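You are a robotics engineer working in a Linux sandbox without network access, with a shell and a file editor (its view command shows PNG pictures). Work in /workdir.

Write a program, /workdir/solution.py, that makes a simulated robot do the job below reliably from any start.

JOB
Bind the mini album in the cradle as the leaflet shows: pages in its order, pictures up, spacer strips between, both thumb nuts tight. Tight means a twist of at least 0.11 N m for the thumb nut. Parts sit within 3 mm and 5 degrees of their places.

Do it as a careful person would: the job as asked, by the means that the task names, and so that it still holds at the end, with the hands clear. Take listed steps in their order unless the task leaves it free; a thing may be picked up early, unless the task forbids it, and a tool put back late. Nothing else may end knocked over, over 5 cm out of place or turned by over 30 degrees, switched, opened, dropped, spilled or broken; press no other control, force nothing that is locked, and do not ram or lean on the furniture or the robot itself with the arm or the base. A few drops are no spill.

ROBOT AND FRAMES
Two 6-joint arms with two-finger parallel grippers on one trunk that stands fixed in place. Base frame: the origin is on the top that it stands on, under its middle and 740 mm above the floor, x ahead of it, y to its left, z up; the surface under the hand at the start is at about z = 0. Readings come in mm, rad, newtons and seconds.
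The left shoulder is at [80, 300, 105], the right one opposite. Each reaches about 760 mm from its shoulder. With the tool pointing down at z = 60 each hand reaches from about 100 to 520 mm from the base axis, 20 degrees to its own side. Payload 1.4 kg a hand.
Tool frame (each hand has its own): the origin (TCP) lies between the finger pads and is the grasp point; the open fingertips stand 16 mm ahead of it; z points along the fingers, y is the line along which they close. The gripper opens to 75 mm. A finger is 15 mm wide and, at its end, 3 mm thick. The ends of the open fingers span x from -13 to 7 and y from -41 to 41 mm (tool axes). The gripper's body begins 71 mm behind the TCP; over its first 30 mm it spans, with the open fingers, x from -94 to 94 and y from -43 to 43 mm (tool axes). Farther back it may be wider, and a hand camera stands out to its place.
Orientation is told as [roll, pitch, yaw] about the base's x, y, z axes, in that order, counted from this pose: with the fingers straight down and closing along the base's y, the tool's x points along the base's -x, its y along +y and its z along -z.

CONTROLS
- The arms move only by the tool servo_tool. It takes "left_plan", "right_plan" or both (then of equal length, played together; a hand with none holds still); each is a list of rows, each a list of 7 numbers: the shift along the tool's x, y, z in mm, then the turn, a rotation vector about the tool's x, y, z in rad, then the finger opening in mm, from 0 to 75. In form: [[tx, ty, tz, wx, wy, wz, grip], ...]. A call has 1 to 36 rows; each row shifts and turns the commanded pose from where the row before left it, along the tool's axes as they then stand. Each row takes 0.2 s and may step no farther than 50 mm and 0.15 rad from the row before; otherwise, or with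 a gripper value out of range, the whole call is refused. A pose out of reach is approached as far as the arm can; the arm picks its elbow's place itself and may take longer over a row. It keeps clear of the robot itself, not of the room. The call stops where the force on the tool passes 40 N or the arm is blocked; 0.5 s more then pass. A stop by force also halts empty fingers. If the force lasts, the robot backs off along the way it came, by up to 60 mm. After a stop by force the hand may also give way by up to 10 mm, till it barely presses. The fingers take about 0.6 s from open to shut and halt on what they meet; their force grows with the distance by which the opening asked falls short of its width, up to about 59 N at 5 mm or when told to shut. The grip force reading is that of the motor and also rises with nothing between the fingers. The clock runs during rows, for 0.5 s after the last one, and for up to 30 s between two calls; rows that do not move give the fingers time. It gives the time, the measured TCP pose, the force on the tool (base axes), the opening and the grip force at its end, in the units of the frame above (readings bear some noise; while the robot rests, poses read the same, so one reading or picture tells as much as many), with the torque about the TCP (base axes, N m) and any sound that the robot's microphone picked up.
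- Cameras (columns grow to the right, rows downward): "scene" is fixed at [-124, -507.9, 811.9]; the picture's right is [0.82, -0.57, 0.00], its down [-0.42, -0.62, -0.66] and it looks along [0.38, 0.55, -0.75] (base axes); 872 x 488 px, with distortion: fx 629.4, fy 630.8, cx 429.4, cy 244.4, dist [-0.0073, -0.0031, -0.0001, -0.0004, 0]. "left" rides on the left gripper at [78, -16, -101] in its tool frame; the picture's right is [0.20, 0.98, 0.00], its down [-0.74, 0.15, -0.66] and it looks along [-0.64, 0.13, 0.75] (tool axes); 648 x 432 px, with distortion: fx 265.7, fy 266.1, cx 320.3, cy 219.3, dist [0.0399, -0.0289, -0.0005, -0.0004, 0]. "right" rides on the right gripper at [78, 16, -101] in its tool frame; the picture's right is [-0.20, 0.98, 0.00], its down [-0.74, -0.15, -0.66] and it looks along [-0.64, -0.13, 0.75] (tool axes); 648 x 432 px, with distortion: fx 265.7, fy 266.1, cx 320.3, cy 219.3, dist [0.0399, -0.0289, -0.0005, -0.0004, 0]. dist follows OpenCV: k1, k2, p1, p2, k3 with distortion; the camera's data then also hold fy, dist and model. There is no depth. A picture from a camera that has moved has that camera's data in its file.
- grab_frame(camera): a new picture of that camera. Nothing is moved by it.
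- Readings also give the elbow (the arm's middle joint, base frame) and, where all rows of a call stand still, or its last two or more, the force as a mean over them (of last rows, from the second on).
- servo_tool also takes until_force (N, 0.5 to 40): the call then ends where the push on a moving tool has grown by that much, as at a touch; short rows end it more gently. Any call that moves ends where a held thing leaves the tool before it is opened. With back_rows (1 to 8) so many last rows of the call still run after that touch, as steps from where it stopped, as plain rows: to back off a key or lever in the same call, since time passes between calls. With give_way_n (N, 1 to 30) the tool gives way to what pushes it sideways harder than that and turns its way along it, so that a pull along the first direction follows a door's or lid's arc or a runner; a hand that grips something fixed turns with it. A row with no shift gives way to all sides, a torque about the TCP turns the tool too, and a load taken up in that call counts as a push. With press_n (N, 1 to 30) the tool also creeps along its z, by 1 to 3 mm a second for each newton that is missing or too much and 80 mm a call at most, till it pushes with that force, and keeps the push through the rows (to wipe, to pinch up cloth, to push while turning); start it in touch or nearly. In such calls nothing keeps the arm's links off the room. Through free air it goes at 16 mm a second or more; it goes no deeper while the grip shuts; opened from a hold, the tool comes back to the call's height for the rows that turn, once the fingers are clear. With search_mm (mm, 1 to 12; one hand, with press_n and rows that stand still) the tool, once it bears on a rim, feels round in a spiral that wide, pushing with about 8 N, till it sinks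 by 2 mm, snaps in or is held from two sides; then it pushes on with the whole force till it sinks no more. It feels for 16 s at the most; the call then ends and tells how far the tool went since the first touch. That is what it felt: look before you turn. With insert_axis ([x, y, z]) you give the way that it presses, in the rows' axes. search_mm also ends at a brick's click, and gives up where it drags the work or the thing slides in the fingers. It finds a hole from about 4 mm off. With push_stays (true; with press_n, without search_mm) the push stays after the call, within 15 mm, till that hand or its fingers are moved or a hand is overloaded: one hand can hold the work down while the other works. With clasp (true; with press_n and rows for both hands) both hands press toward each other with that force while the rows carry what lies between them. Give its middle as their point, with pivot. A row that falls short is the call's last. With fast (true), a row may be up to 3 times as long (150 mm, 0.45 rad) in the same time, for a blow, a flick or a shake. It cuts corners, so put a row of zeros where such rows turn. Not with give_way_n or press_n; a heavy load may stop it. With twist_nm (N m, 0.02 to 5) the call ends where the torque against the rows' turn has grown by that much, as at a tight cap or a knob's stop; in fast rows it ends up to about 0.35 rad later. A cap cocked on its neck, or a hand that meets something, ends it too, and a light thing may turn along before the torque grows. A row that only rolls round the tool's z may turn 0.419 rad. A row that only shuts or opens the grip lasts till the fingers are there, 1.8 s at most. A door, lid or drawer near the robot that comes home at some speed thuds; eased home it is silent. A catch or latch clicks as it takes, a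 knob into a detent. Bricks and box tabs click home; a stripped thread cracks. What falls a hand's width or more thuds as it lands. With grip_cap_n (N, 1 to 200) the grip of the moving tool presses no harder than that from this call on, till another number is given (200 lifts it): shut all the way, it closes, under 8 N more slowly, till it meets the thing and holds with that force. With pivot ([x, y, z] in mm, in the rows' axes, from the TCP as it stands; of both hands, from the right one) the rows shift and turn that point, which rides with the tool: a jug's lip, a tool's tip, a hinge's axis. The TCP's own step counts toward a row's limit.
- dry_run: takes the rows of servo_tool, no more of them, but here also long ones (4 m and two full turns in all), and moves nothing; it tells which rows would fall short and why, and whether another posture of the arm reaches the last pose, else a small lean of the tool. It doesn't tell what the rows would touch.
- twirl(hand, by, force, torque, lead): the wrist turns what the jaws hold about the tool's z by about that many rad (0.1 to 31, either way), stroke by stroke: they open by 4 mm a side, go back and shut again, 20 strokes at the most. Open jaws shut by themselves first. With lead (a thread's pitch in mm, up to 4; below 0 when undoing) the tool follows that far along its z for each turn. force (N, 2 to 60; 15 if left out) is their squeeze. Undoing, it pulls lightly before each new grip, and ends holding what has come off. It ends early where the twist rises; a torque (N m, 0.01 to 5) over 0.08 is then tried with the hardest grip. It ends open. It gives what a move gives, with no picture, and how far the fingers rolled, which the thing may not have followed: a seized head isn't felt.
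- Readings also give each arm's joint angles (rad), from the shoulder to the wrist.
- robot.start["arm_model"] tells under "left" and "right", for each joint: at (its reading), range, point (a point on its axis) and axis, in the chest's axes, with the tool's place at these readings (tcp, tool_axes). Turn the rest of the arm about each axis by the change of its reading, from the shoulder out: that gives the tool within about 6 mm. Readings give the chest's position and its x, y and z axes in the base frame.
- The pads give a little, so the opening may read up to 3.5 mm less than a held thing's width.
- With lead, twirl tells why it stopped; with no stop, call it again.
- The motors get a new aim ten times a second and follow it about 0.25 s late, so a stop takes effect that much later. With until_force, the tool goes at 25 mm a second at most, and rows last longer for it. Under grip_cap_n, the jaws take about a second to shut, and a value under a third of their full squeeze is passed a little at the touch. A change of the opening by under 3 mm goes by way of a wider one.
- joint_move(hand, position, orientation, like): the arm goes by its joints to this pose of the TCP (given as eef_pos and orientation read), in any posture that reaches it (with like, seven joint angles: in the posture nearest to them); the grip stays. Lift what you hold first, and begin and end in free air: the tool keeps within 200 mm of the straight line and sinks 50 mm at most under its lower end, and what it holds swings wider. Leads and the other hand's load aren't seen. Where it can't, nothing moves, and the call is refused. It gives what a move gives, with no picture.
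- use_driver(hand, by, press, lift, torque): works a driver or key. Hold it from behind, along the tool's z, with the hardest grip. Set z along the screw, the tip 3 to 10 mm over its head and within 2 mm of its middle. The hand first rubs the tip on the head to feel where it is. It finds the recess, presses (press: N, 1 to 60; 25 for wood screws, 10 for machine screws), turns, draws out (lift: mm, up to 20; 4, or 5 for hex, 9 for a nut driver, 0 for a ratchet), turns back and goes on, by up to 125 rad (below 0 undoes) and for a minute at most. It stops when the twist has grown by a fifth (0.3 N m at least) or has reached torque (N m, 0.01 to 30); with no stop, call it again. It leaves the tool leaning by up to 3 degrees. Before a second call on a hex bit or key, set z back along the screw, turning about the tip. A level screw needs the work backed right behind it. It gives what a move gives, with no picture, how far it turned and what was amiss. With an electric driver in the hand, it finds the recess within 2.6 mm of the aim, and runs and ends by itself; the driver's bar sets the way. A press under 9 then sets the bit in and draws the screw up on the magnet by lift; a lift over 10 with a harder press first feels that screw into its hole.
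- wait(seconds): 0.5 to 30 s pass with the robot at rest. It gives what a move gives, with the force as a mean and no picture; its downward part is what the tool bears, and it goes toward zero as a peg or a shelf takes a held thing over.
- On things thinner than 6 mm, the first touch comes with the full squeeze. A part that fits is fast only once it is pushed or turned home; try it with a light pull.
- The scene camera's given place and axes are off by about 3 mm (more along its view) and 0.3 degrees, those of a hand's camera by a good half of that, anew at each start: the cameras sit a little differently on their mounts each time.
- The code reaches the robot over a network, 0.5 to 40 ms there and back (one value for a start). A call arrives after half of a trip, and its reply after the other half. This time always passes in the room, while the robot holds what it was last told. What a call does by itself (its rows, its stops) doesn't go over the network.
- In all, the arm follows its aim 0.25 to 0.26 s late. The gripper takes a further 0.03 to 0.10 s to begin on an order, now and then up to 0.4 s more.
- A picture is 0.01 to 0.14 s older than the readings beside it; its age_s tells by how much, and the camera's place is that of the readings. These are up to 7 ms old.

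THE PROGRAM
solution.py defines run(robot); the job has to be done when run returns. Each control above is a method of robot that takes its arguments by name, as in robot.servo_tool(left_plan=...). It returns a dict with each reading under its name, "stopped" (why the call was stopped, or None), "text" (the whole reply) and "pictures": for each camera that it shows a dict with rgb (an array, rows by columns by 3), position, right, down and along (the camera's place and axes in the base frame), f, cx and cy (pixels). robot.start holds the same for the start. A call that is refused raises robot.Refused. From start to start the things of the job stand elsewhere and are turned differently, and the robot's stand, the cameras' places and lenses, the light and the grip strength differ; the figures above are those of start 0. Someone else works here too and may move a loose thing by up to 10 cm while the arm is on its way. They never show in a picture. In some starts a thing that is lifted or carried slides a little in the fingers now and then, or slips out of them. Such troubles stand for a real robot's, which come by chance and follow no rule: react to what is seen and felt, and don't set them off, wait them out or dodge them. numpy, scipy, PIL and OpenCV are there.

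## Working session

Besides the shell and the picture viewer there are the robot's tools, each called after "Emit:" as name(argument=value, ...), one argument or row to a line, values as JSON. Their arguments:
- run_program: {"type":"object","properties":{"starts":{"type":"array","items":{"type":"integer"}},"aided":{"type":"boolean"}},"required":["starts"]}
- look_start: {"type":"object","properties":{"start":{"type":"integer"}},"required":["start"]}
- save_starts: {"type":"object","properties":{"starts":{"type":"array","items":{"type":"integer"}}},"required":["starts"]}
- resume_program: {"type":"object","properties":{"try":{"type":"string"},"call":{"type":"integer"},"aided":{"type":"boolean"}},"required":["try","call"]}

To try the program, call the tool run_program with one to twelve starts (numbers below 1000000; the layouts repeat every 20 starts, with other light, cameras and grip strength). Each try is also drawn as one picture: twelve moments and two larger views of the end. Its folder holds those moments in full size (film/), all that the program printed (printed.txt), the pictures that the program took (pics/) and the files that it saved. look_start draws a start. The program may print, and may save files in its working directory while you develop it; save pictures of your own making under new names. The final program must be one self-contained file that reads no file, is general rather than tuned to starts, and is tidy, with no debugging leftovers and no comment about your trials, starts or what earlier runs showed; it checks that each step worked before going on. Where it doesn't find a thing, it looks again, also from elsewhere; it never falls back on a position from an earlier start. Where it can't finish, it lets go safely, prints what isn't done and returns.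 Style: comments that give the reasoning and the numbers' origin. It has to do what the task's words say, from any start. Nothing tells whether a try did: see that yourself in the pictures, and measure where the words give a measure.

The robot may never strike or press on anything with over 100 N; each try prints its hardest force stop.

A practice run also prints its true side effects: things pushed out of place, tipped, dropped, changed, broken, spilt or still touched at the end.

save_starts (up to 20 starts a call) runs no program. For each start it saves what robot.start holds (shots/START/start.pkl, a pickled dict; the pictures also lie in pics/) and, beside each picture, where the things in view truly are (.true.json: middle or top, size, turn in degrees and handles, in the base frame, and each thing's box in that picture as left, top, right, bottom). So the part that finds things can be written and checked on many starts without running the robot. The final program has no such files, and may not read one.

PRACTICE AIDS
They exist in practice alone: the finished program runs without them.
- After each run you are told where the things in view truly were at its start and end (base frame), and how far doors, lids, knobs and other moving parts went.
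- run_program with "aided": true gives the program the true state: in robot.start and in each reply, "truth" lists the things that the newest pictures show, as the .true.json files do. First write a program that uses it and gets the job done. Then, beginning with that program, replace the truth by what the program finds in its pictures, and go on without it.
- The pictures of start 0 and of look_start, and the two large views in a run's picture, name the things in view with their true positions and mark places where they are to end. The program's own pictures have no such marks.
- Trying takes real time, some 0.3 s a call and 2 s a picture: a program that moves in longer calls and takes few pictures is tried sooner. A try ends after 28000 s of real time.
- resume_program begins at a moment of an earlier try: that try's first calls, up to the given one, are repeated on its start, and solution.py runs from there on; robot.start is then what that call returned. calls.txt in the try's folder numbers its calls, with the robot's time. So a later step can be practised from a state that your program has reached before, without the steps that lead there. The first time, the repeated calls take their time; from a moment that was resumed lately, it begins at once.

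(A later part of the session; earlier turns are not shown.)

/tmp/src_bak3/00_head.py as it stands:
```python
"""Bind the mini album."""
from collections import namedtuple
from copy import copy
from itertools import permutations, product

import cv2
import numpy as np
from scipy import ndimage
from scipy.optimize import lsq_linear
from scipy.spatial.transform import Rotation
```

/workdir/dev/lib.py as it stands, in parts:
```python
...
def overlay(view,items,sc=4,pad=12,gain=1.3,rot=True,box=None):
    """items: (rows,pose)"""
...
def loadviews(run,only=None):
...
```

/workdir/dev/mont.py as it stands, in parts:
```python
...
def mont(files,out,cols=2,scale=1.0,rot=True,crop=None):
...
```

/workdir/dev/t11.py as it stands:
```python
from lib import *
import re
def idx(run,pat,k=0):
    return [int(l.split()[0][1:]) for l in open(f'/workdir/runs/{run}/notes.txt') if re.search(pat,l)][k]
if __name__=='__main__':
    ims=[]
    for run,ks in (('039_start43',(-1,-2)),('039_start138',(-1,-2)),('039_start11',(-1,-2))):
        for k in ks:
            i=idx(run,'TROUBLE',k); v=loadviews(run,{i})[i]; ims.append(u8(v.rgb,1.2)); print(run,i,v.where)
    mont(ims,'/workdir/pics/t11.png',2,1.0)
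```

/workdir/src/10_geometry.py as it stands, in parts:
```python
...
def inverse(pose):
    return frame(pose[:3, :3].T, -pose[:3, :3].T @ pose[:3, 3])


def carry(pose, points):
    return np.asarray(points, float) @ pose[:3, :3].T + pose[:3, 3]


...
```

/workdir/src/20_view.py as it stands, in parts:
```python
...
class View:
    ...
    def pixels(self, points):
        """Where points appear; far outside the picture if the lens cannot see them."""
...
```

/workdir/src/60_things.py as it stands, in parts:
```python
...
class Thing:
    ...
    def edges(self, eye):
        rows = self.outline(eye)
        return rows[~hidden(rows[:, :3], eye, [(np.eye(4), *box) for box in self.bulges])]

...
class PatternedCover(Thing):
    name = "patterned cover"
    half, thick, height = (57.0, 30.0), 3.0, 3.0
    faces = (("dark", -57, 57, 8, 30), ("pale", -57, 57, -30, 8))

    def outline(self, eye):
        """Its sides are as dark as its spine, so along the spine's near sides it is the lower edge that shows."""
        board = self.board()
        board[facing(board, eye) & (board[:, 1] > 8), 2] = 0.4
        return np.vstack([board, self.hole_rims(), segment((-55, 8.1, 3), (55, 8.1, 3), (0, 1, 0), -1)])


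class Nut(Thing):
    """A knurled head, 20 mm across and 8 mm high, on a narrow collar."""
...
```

```bash
cd /workdir; awk '/STATE.*thumb nut/{n++} n==2' runs/042_start55/notes.txt | grep -v "search\| found" | head -48 | cut -c1-200
```

```text
#220 c526 622s STATE 526 thumb nut
#220 c527 622s PLAN thumb nut left 0.01 [-1. 0. 0.]
#221 c529 626s lying thumb nut True 0.89 66 [-0.12 0.34 -0.01 -0. -0. -0. ]
#222 c531 628s lying thumb nut True 0.85 66 [-0.01 -0.13 -0. 0. 0. -0. ]
#222 c531 628s grasp error [ 1.27 0.08 -5.39] [-5.2 3.4 0.3]
#223 c533 630s lying thumb nut True 0.84 57 [-0. 0.08 0. 0. -0. -0. ]
#223 c533 630s grasp error [0.35 0.04 1.08] [0.1 0. 3.6]
#223 c534 631s shut 18.70 27.2
#224 c535 631s held thumb nut True 0.83 29 [ 0.14 -0.27 -0. -0. -0. 0. ] 18.70 [-6.1 4.8 1.1]
#225 c537 632s held thumb nut True 0.79 28 [-0. 0.07 -0.02 0. 0. 0. ] 18.60 [ 3.2 -2. -1. ]
#226 c539 635s held thumb nut True 0.43 28 [ 0. 0.06 0.44 0. -0. 0. ] 18.60 [ 4.9 -4.3 1.5]
#226 c539 635s album True 0.78 150 0.82 65 [-0.52 0.5 -0. -0. -0. -0.51] [-0.2 0.57]
#227 c541 637s held thumb nut True 0.59 29 [ 0. 0.07 -0.06 0. -0. 0. ] 18.60 [-0.3 2. 2.6]
#227 c541 637s guide 1.63 [57.02] False
#228 c543 638s held thumb nut True 0.41 29 [ 0. 0.04 -0.03 0. 0. 0. ] 18.60 [ 3.3 -2. 7.3]
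#228 c543 638s guide 0.86 [50.87] False
#229 c545 640s held thumb nut True 0.45 29 [ 0. 0.01 -0.12 0. 0. 0. ] 18.60 [ 4.6 -3.4 11.3]
#229 c545 640s guide 0.58 [50.96] True
#230 c547 642s held thumb nut True 0.41 29 [ 0. 0.03 -0.06 0. -0. 0. ] 18.60 [-0.3 1.5 10.4]
#230 c547 642s guide 0.57 [50.98] True
#231 c549 644s held thumb nut True 0.43 28 [-0. -0.02 -0.79 -0. 0. -0. ] 18.60 [ 3.4 -1.6 14.5]
#231 c549 644s guide 0.43 [51.2] True
#232 c551 645s held thumb nut True 0.44 27 [-0. -0.01 -1.76 -0. 0. -0. ] 18.60 [ 2.5 1.4 14.5]
#232 c551 645s guide 0.15 [51.47] True
#233 c553 647s held thumb nut True 0.63 27 [-0. 0.05 -2.29 0. 0. 0. ] 18.60 [ 1.8 -0.6 13.8]
#233 c553 647s guide 0.19 [51.84] True
#233 c553 647s TROUBLE the thumb nut caught on its way down
#239 c568 669s cradle 0.37 366 [ 1.88 4.01 0.07 -0. 0.02 0.61]
#240 c570 677s held thumb nut True 0.52 27 [ 0. 0.02 2.46 0. -0. -0. ] 18.50 [ 0.1 0.7 -1.1]
#240 c570 677s album True 0.34 140 [ 0.88 2.84 -0.01 -0.05 -0.01 0.02]
#240 c570 677s TROUBLE the album is no longer where it was
#240 c573 682s STOP servo_tool stopped in row 4 (left hand): the force on the tool passed its limit at 42 N (the readings are from after the stop); the commanded pose is now the measured one
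#246 c590 707s cradle 0.35 317 [-0.05 1.23 -0.05 -0. 0.01 -0.4 ]
#246 c590 707s left on album thumb nut 0.40 132 [ 0.16 0.37 -1.58 -0.35 0.28 -0. ]
#258 c616 744s cradle 0.33 415 [ 3.93 -5.09 0.04 -0. 0. 0.12]
#258 c616 744s fallen thumb nut [352.63 46.72 51.53] 0.46
#258 c617 744s PLAN thumb nut left 0.01 [-1. 0. 0.]
#259 c619 753s lying thumb nut True 0.82 66 [ 0.47 -0.41 0.01 0. 0. -0. ]
#260 c621 755s lying thumb nut True 0.83 66 [-0.35 0.35 -0. 0. 0. -0. ]
#260 c621 755s grasp error [ 0.36 -0.99 -5.29] [ 2.2 -3.1 2.3]
#261 c623 756s lying thumb nut True 0.83 58 [-0.04 0.06 0. 0. 0. -0. ]
#261 c623 756s grasp error [-0.79 -0.27 0.4 ] [ 2. -1.7 0.8]
#261 c624 758s shut 19.30 26.9
#262 c625 758s held thumb nut True 0.87 30 [ 0.89 0.6 0.01 -0. 0. -0. ] 19.30 [ 1.8 -2.6 2.2]
#263 c627 760s held thumb nut True 0.79 28 [-0. -0.01 0.3 -0. -0. 0. ] 18.60 [-2.8 1.7 -3.2]
#264 c629 764s held thumb nut True 0.82 28 [ 0. -0.02 0.02 -0. -0. 0. ] 18.60 [ 3.1 -3.6 0.4]
#264 c629 764s album True 0.27 146 [ 0.39 -0.12 -0.01 -0.01 0.01 1.04]
#264 c629 764s TROUBLE the album is no longer where it was
```

```bash
cd /workdir; awk '/STATE.*post cover/{n++} n==1' runs/042_start43/notes.txt | grep -v "search" | head -56 | cut -c1-170
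```

```text
#10 c20 41s STATE 20 post cover
#10 c22 45s PLAN post cover right 0.01 [ 1. -0. 0.]
#11 c24 49s lying post cover True 0.88 346 [-0.37 0.14 -0.06 -0.07 -0.05 -0.06]
#12 c26 53s lying post cover True 0.87 319 [-0.05 0.05 -0.02 -0.08 -0.09 0.06]
#12 c26 53s grasp error [-0.66 -0.9 -3.74] [1.3 0. 2.5]
#13 c28 54s lying post cover True 0.86 293 [-0.03 0.05 -0.02 -0.07 -0.05 -0.04]
#13 c28 54s grasp error [ 0.26 -0.34 0.28] [4. 0.8 0.1]
#13 c29 55s shut 59.20 26.3
#14 c31 56s held post cover True 0.78 260 [ 0.21 0.09 -0.67 0.4 -0.47 0.04] 59.20 [-0.1 1.6 -3.4]
#15 c33 62s held post cover True 0.77 299 [-0.04 0. 8.03 -0.26 -2.62 0. ] 59.20 [0. 0.1 1.8]
#15 c33 62s cradle 0.87 189 [-0.07 -0.23 0. 0. -0. 0.06]
#16 c35 63s held post cover True 0.85 299 [-0.18 0.03 0.56 0.26 -0.74 0.05] 59.20 [0.4 1.5 1. ]
#16 c35 63s guide 2.81 [15.39 13. ] False
#17 c37 65s held post cover True 0.86 299 [ 0.08 -0.02 0.02 0. 0.15 0.09] 59.20 [-1. -1.1 1.1]
#17 c37 65s guide 1.27 [8.3 8.95] False
#18 c39 67s held post cover True 0.82 301 [ 0.05 0.1 0.06 -0.18 0.09 -0.05] 59.20 [4.1 7. 1.4]
#18 c39 67s guide 1.77 [5.2 6.46] False
#19 c41 69s held post cover True 0.85 300 [-0.08 -0.11 0.06 0.18 -0.09 0. ] 59.20 [2.7 5.1 0.8]
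#19 c41 69s guide 0.76 [7.35 7.72] False
#20 c43 71s held post cover True 0.76 300 [ 0.15 0.07 -0.04 -0.04 0.12 0.04] 59.20 [1.9 3.8 0.2]
#20 c43 71s guide 0.78 [8.8 9.51] False
#21 c45 74s held post cover True 0.84 301 [-0.19 0.01 0.12 -0.16 -0.15 -0.1 ] 59.20 [-3.8 -5.4 -1.1]
#21 c45 74s guide 1.07 [10.45 10.33] False
#22 c47 76s held post cover True 0.83 299 [ 0.24 0.02 -0.2 0.15 0.12 0.02] 59.20 [ 4.6 7.5 -0.1]
#22 c47 76s guide 1.21 [6.85 7.41] False
#23 c49 77s held post cover True 0.79 301 [-0.2 -0.04 0.32 -0.13 0. -0.02] 59.20 [0.4 1.8 1. ]
#23 c49 77s guide 1.06 [8.92 9.15] False
#24 c51 79s held post cover True 0.84 299 [ 0.08 -0.12 -0.43 0.38 -0.07 0.06] 59.20 [ 5.3 6.3 -0.3]
#24 c51 79s guide 1.23 [6.61 7.02] False
#25 c53 81s held post cover True 0.83 301 [-0.09 0.12 0.35 -0.38 0.03 -0.04] 59.20 [0.4 1.1 1.2]
#25 c53 81s guide 0.46 [9.63 9.61] False
#26 c55 83s held post cover True 0.84 299 [ 0.02 -0.04 -0.17 0.19 -0.12 -0. ] 59.20 [ 0. -0.2 4.4]
#26 c55 83s guide 1.35 [5.8 5.24] False
#27 c57 85s held post cover True 0.76 299 [ 0.64 -0.05 -0.49 0.53 -0.05 0.06] 59.20 [-2.7 -3.2 -2.5]
#27 c57 85s guide 1.12 [7.15 7.1 ] False
#28 c59 88s held post cover True 0.85 299 [-0.73 0.1 0.41 -0.64 -0.44 -0.07] 59.20 [-4. -7.8 -1.3]
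#28 c59 88s guide 1.83 [11.34 10. ] False
#29 c61 90s held post cover True 0.79 299 [ 0.85 -0.16 -0.71 0.82 0.41 0.12] 59.20 [3.2 5.1 0.1]
#29 c61 90s guide 1.05 [7.42 7.13] False
#30 c63 92s held post cover True 0.86 301 [-0.84 0.13 0.9 -0.76 -0.31 -0.11] 59.20 [-2.5 -4.2 -1.3]
#30 c63 92s guide 1.69 [10.43 9.66] False
#31 c65 94s held post cover True 0.81 299 [ 0.6 -0.01 -0.58 0.35 0.28 0.09] 59.20 [4.1 6.1 0.8]
#31 c65 94s guide 1.39 [6.04 6.33] False
#32 c67 97s held post cover True 0.83 301 [-0.6 0.01 0.75 -0.46 -0.16 -0.11] 59.20 [-0.3 1. 0.2]
#32 c67 97s guide 0.91 [9.12 8.6 ] False
#33 c69 98s held post cover True 0.85 299 [-0.09 -0.03 -0.01 0.25 -2.28 -0.02] 59.20 [2.8 8.2 6.8]
#33 c69 98s guide 0.91 [5.84 0.6 ] False
#34 c71 101s held post cover True 0.80 300 [ 0.04 -0.01 0.22 0.02 0.16 0.07] 59.20 [-0.1 -0.7 1.5]
#34 c71 101s guide 2.31 [9.37 9.08] False
#35 c73 103s held post cover True 0.87 299 [ 0.2 0.03 -0.42 0.14 -0.04 0. ] 59.20 [2.8 3.9 0.8]
#35 c73 103s guide 0.87 [7.34 7.71] False
#36 c75 105s held post cover True 0.84 298 [-0.59 -0.1 0.57 -0.05 -2.74 -0.05] 59.20 [4.1 7.6 6.3]
#36 c75 105s guide 1.25 [5.56 0.1 ] False
#37 c77 107s held post cover True 0.84 299 [ 0.02 0.05 0.17 -0.13 0.14 -0.01] 59.20 [-1.9 -6.2 -1.3]
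#37 c77 107s guide 1.44 [9.31 8.97] False
#38 c79 109s held post cover True 0.82 299 [ 0.1 0.01 -0.11 0.02 0.07 0. ] 59.20 [0.7 2.4 0.9]
```

```bash
cd /workdir/dev; python - <<'EOF'
from t11 import *
ks=list(range(224,234)); V=loadviews('042_start55',set(ks)); ims=[]
for k in ks:
    v=V[k]; p=v.tool@v.in_hand
    t=min((t for t in v.truth if 'nut' in t['name']),key=lambda t:np.linalg.norm(np.array(t['centre'])-p[:3,3]))
    c=[(t['centre'],t['tilt']) for t in v.truth if 'patterned' in t['name']]
    print(k,'tool',v.tool[:3,3],'believed',p[:3,3]+(0,0,6),'true',t['centre'],t['tilt'],c,v.opening)
    if k in (225,226,227,228,231,233):
        n=Nut(); uv=v.pixels(p[:3,3]).astype(int); u0=V[225].pixels((V[225].tool@V[225].in_hand)[:3,3]).astype(int)
        ims.append(overlay(v,[(n.edges(carry(inverse(p),v.eye)),p)],sc=4,box=(u0[0]-55,u0[1]-50,u0[0]+55,u0[1]+60),gain=1.6))
mont(ims,'/workdir/pics/t11.png',3,1.0,False)
EOF
```

```text
224 tool [358.14  35.27  24.31] believed [358.42  35.02  13.99] true [360.0, 35.0, 14.0] 0 [([234.0, 50.0, 66.0], 0)] 18.7
225 tool [359.58  34.03  39.01] believed [359.58  33.65  28.7 ] true [361.0, 34.0, 29.0] 0 [([234.0, 50.0, 66.0], 0)] 18.6
226 tool [262.95  84.73 111.11] believed [263.11  84.58 100.82] true [264.0, 85.0, 91.0] 2 [([234.0, 50.0, 66.0], 0)] 18.6
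227 tool [271.16  41.29 105.66] believed [271.41  41.11  94.92] true [273.0, 41.0, 86.0] 2 [([234.0, 50.0, 66.0], 0)] 18.6
228 tool [271.2   40.41  99.47] believed [271.47  40.29  88.79] true [273.0, 40.0, 80.0] 0 [([234.0, 50.0, 66.0], 0)] 18.6
229 tool [271.21  39.65  99.44] believed [271.57  39.52  88.8 ] true [273.0, 39.0, 80.0] 0 [([234.0, 50.0, 66.0], 0)] 18.6
230 tool [271.2  39.7  99.4] believed [271.56  39.53  88.88] true [273.0, 39.0, 80.0] 0 [([234.0, 50.0, 66.0], 0)] 18.6
231 tool [271.03  39.72  98.82] believed [271.43  39.55  88.36] true [273.0, 39.0, 80.0] 0 [([234.0, 50.0, 66.0], 0)] 18.6
232 tool [270.82  39.67  97.34] believed [271.16  39.59  87.67] true [273.0, 39.0, 80.0] 0 [([234.0, 50.0, 66.0], 0)] 18.6
233 tool [270.5   39.67  95.42] believed [270.82  39.58  87.5 ] true [273.0, 39.0, 80.0] 0 [([234.0, 50.0, 66.0], 0)] 18.6
```

View /workdir/pics/t11.png

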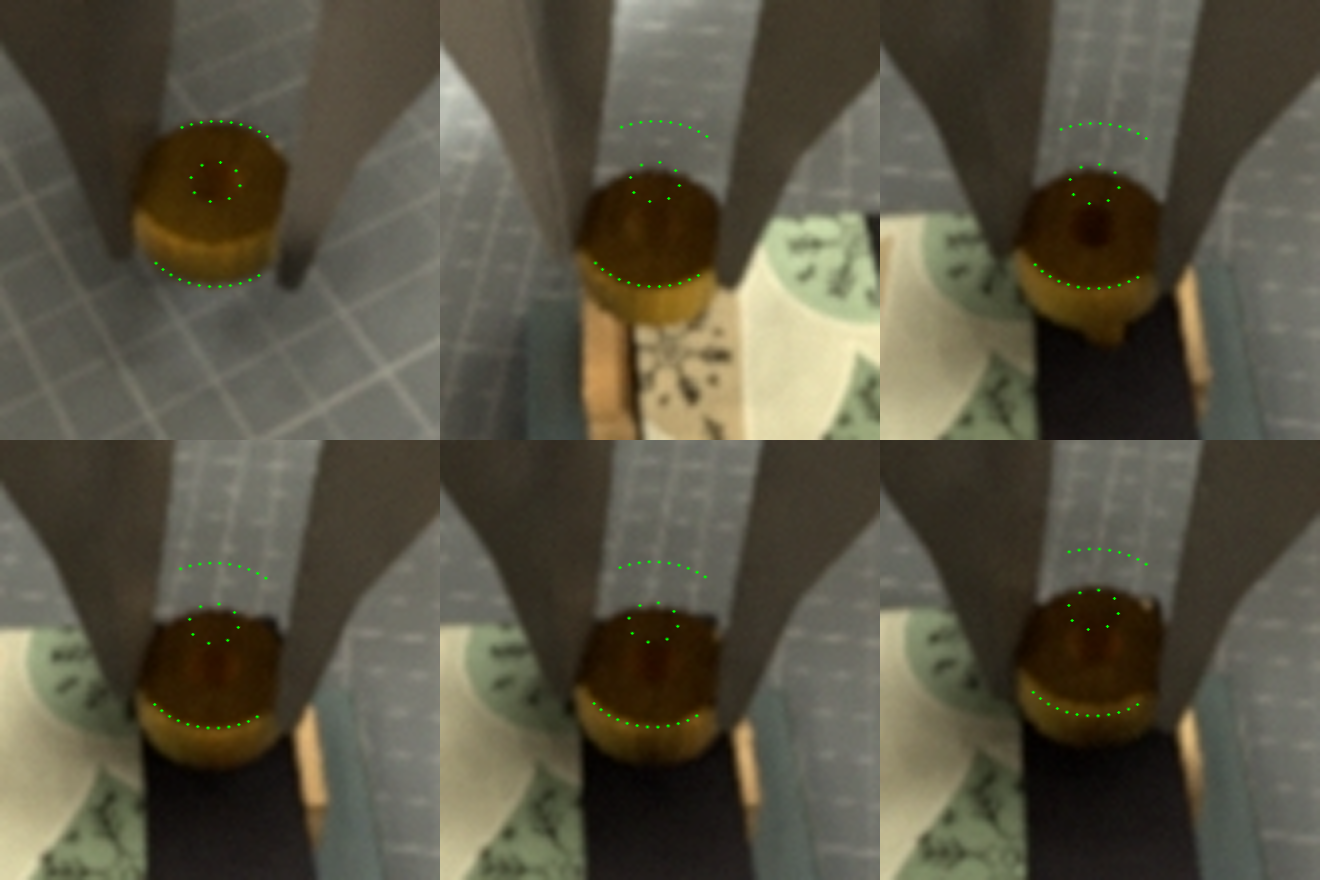

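```bash
cd /workdir; cat dev/slides.py | head -20; python - <<'EOF'
import glob,re,numpy as np
for f in sorted(glob.glob('runs/0[234]*_start*/notes.txt')):
    out=[];n=0
    for l in open(f):
        m=re.match(r'#(\d+) c\d+ (\d+)s held (.*?) (True|False) (\d\.\d\d) \d+ \[(.*?)\]',l)
        if 'PLAN' in l: n+=1; k=0
        if m:
            d=np.array(m[6].split(),float); k+=1
            if abs(d[2])>2.8 or abs(d[0])>2.5: out.append(f'{m[3]} #{m[1]} look{k} {m[5]} x{d[0]:.1f} z{d[2]:.1f} p{d[4]:.1f}')
    if out or n>12: print(f[5:-10],n,out)
EOF
```

```text
import re,sys,glob,numpy as np
for f in sorted(sum([glob.glob(f'/workdir/runs/{a}*/notes.txt') for a in sys.argv[1:]],[])):
    prev=''
    for l in open(f):
        m=re.search(r'(held|lying) (.*?) (True|False) (\S+) (\d+) \[(.*?)\]',l)
        if m:
            d=np.array(m[6].split(),float)
            if (np.abs(d[:3]).max()>1.3 or np.abs(d[3:]).max()>2.5 or float(m[4])<.62 or m[3]=='False'): print(f.split('/')[-2],l.strip()[:130],'| prev',prev.split()[3] if prev else '')
        if 'left the tool' in l: print(f.split('/')[-2],l.strip()[:130])
        prev=l
023_start1 2 ['thumb nut #132 look54 0.81 x-0.0 z2.8 p-0.0', 'thumb nut #164 look80 0.87 x-0.0 z4.4 p-0.0']
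024_start24 1 ['post cover #33 look14 0.89 x-0.2 z7.1 p-3.6']
027_start21 13 []
027_start22 15 []
027_start23 13 []
027_start24 13 ['green page #68 look2 0.91 x-0.5 z3.3 p-1.1']
027_start25 13 ['post cover #15 look2 0.87 x-0.2 z4.9 p-2.2', 'spacer strip #88 look1 0.92 x-1.9 z-3.6 p-0.2']
032_start24 13 []
032_start29 13 []
032_start30 13 []
032_start31 13 []
032_start32 13 ['thumb nut #161 look1 0.79 x-0.0 z-5.1 p0.0']
032_start33 13 ['thumb nut #143 look1 0.90 x-0.0 z-4.3 p0.0']
033_start20 13 []
033_start22 13 []
033_start34 13 []
033_start35 12 ['yellow page #94 look1 0.94 x0.1 z3.4 p-2.7', 'blue page #128 look5 0.92 x-0.1 z3.8 p-2.1', 'patterned cover #146 look2 0.91 x0.0 z4.7 p-2.7', 'thumb nut #183 look10 0.77 x0.0 z5.4 p-0.0']
033_start36 14 ['green page #76 look2 0.94 x-0.4 z6.1 p-2.2', 'patterned cover #165 look2 0.94 x-0.1 z3.0 p-1.6']
033_start37 13 ['post cover #15 look2 0.84 x-0.5 z6.7 p-1.5', 'green page #68 look4 0.95 x-0.0 z3.7 p-2.4', 'thumb nut #185 look1 0.93 x-0.0 z-4.6 p0.0']
033_start38 13 ['red page #39 look2 0.94 x-0.0 z5.0 p-2.3', 'yellow page #88 look2 0.98 x-0.6 z7.1 p-3.3', 'patterned cover #135 look2 0.94 x-0.1 z5.5 p-2.4']
033_start39 13 ['spacer strip #68 look6 0.79 x2.2 z-3.3 p1.9', 'spacer strip #69 look7 0.97 x-2.1 z3.1 p-0.1', 'spacer strip #145 look3 0.99 x2.4 z-3.4 p2.2', 'spacer strip #146 look4 0.96 x-2.7 z3.9 p-2.1', 'spacer strip #153 look11 0.96 x2.3 z-3.2 p1.8']
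034_start0 9 ['spacer strip #34 look2 0.90 x0.6 z3.1 p-1.1']
034_start1 9 ['post cover #13 look2 0.85 x0.1 z3.7 p-1.1']
034_start2 9 ['blue page #65 look1 0.80 x-2.5 z0.2 p0.8']
035_start20 13 []
035_start35 13 ['red page #41 look2 0.90 x-0.1 z6.5 p-2.3']
035_start37 13 ['green page #62 look3 0.94 x-0.0 z3.7 p-1.7', 'patterned cover #134 look2 0.92 x-0.1 z3.9 p-1.9']
035_start40 13 ['thumb nut #154 look1 0.96 x-2.7 z-0.0 p-0.0']
035_start41 13 []
035_start42 13 ['yellow page #94 look3 0.97 x0.4 z5.3 p-2.2']
035_start44 13 []
039_start10 16 ['yellow page #99 look3 0.98 x0.2 z6.4 p-4.0']
039_start11 13 ['spacer strip #129 look9 0.80 x2.7 z-1.1 p-2.7', 'spacer strip #130 look10 0.99 x-2.6 z0.8 p2.9']
039_start12 18 ['spacer strip #119 look13 0.85 x2.1 z-3.0 p1.6', 'spacer strip #120 look14 0.83 x-2.1 z2.9 p-1.8']
039_start17 19 []
039_start43 14 ['post cover #26 look2 0.90 x0.0 z5.2 p-1.3', 'spacer strip #45 look10 0.86 x-0.1 z-3.1 p-4.5']
039_start9 22 []
042_start138 13 ['spacer strip #63 look6 0.88 x-0.6 z-3.3 p-5.3', 'spacer strip #64 look7 0.87 x0.5 z3.3 p4.8']
042_start43 13 ['post cover #15 look2 0.77 x-0.0 z8.0 p-2.6']
042_start45 13 []
042_start46 13 ['green page #66 look2 0.90 x0.2 z4.7 p-2.0']
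042_start47 13 []
042_start49 13 []
042_start51 13 ['yellow page #105 look9 0.93 x-0.2 z5.7 p-0.2', 'thumb nut #153 look1 0.93 x-2.6 z-0.0 p-0.0']
042_start54 13 []
042_start55 15 []
042_start57 13 []
042_start8 13 []
042_start9 13 []
```

```bash
cd /workdir; ls; wc -l src/*.py; ls runs | tail -20
```

```text
build.py
dev
pics
runs
shots
solution.py
src
start0
   21 src/00_head.py
   77 src/10_geometry.py
   61 src/20_view.py
  199 src/30_mat.py
  137 src/40_edges.py
  336 src/50_arm.py
  345 src/60_things.py
   39 src/65_leaflet.py
  606 src/70_job.py
   11 src/80_run.py
 1832 total
039_start12
039_start138
039_start16
039_start17
039_start43
039_start9
040_start12
041_start12
042_start138
042_start43
042_start45
042_start46
042_start47
042_start49
042_start51
042_start54
042_start55
042_start57
042_start8
042_start9
```

```bash
cd /workdir; cat src/00_head.py src/10_geometry.py src/20_view.py
```

```text
"""Bind the mini album: stack cover, strips and pages on the posts, then tighten both thumb nuts.

The holes leave half a millimetre round the posts, while the arms' readings are off by several
millimetres and degrees. So nothing relies on the readings alone:

1. The grid on the cutting mat locates a hand's camera in every picture, and these sightings
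   calibrate that arm as the work goes on.
2. Each thing is found by its colours, then measured by fitting its edges to the pictures: where
   it lies, how it sits in the fingers, and where it has come to rest.
3. The pages' order is read from the leaflet.
4. Each step checks its result. If that is amiss, the robot looks round anew and tries again.
"""
from collections import namedtuple
from copy import copy
from itertools import permutations, product

import cv2
import numpy as np
from scipy import ndimage
from scipy.optimize import lsq_linear
from scipy.spatial.transform import Rotation
# ---------------------------------------------------------------------------
# Poses (4 x 4 matrices, mm and rad)
# ---------------------------------------------------------------------------

UP = np.array([0.0, 0.0, 1.0])
FINGERS_DOWN = np.diag([-1.0, 1.0, -1.0, 1.0])  # the tool at orientation [0, 0, 0]


def frame(rotation=np.eye(3), origin=(0.0, 0.0, 0.0)):
    pose = np.eye(4)
    pose[:3, :3], pose[:3, 3] = rotation, origin
    return pose


def turn(vector):
    return cv2.Rodrigues(np.array(vector, float))[0]


def turn_vector(rotation):
    return Rotation.from_matrix(rotation).as_rotvec()


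def shift(x=0.0, y=0.0, z=0.0):
    return frame(origin=(x, y, z))


def level(x, y, z, yaw):
    """The pose of something that lies flat."""
    return frame(turn(UP * yaw), (x, y, z))


def upright(x, y, z, yaw):
    """The pose of a tool whose fingers point straight down."""
    return level(x, y, z, yaw) @ FINGERS_DOWN


def raised(pose, height):
    return shift(z=height) @ pose


def inverse(pose):
    return frame(pose[:3, :3].T, -pose[:3, :3].T @ pose[:3, 3])


def carry(pose, points):
    return np.asarray(points, float) @ pose[:3, :3].T + pose[:3, 3]


def yaw_of(pose):
    return np.arctan2(pose[1, 0], pose[0, 0])


def tilt_of(pose):
    return np.arccos(np.clip(pose[2, 2], -1, 1))


def wrap(angle, period=2 * np.pi):
    return (angle + period / 2) % period - period / 2


def unit(vectors):
    return vectors / np.maximum(np.linalg.norm(vectors, axis=-1, keepdims=True), 1e-12)


def difference(a, b):
    """Shift and turn (base axes) that lead from pose a to pose b."""
    return np.r_[b[:3, 3] - a[:3, 3], turn_vector(b[:3, :3] @ a[:3, :3].T)]


def moved(pose, change):
    """The counterpart of difference()."""
    return frame(turn(change[3:]) @ pose[:3, :3], pose[:3, 3] + change[:3])


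def nearest_rotation(matrix):
    u, _, v = np.linalg.svd(matrix)
    return u @ v
# ---------------------------------------------------------------------------
# Pictures
# ---------------------------------------------------------------------------

class View:
    """One picture with its lens and with the best known pose of its camera."""

    def __init__(self, picture):
        self.rgb = np.asarray(picture["rgb"], np.float32)
        self.soft = cv2.GaussianBlur(self.rgb, (0, 0), 0.6)
        self.size = np.array(self.rgb.shape[1::-1])
        self.focal = np.array([picture["f"], picture.get("fy", picture["f"])], float)
        self.centre = np.array([picture["cx"], picture["cy"]], float)
        self.dist = np.array(picture.get("dist", np.zeros(5)), float)
        axes = np.array([picture["right"], picture["down"], picture["along"]], float).T
        self.told = frame(nearest_rotation(axes), picture["position"])
        self.pose = self.told.copy()
        self.free = np.ones(self.rgb.shape[:2], np.uint8)  # 0 where the robot hides the room
        self.mat_colour = None

    @property
    def eye(self):
        return self.pose[:3, 3]

    def pixels(self, points):
        """Where points appear; far outside the picture if the lens cannot see them."""
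        local = (np.asarray(points, float) - self.eye) @ self.pose[:3, :3]
        depth = np.maximum(local[..., 2], 1e-3)
        x, y = local[..., 0] / depth, local[..., 1] / depth
        r2 = x * x + y * y
        k1, k2, p1, p2, k3 = self.dist
        gain = 1 + r2 * (k1 + r2 * (k2 + r2 * k3))
        uv = np.stack([x * gain + 2 * p1 * x * y + p2 * (r2 + 2 * x * x),
                       y * gain + p1 * (r2 + 2 * y * y) + 2 * p2 * x * y], -1)
        # Beyond 55 degrees off the axis the lens polynomial folds back on itself.
        return np.where((r2 < 2.0)[..., None], uv * self.focal + self.centre, -1000.0)

    def rays(self, uv):
        """Lines of sight of pixels, in the camera's axes."""
        lens = np.array([[self.focal[0], 0, self.centre[0]], [0, self.focal[1], self.centre[1]], [0, 0, 1]])
        flat = cv2.undistortPointsIter(np.asarray(uv, float).reshape(-1, 1, 2), lens, self.dist,
                                       None, None, (3, 30, 1e-6)).reshape(-1, 2)
        return np.c_[flat, np.ones(len(flat))]

    def shows(self, uv, margin=0):
        inside = np.all((uv >= margin) & (uv <= self.size - 1 - margin), axis=-1)
        at = np.clip(np.round(uv).astype(int), 0, self.size - 1)
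        return inside & (self.free[at[..., 1], at[..., 0]] > 0)

    def colours(self, uv):
        """Colours at a two-dimensional array of pixel places."""
        return cv2.remap(self.soft, uv.astype(np.float32), None, cv2.INTER_CUBIC,
                         borderMode=cv2.BORDER_REPLICATE)

    def plan(self, pose, half_x, half_y, cell):
        """The picture laid onto a plane: colours and what is in view, indexed [x, y] of the pose."""
        x, y = (np.arange(-int(half / cell), int(half / cell) + 1) * cell for half in (half_x, half_y))
        local = np.stack([*np.meshgrid(x, y, indexing="ij"), np.zeros((len(x), len(y)))], -1)
        points = carry(pose, local)
        uv = self.pixels(points)
        return self.colours(uv), self.shows(uv, 2), points
```

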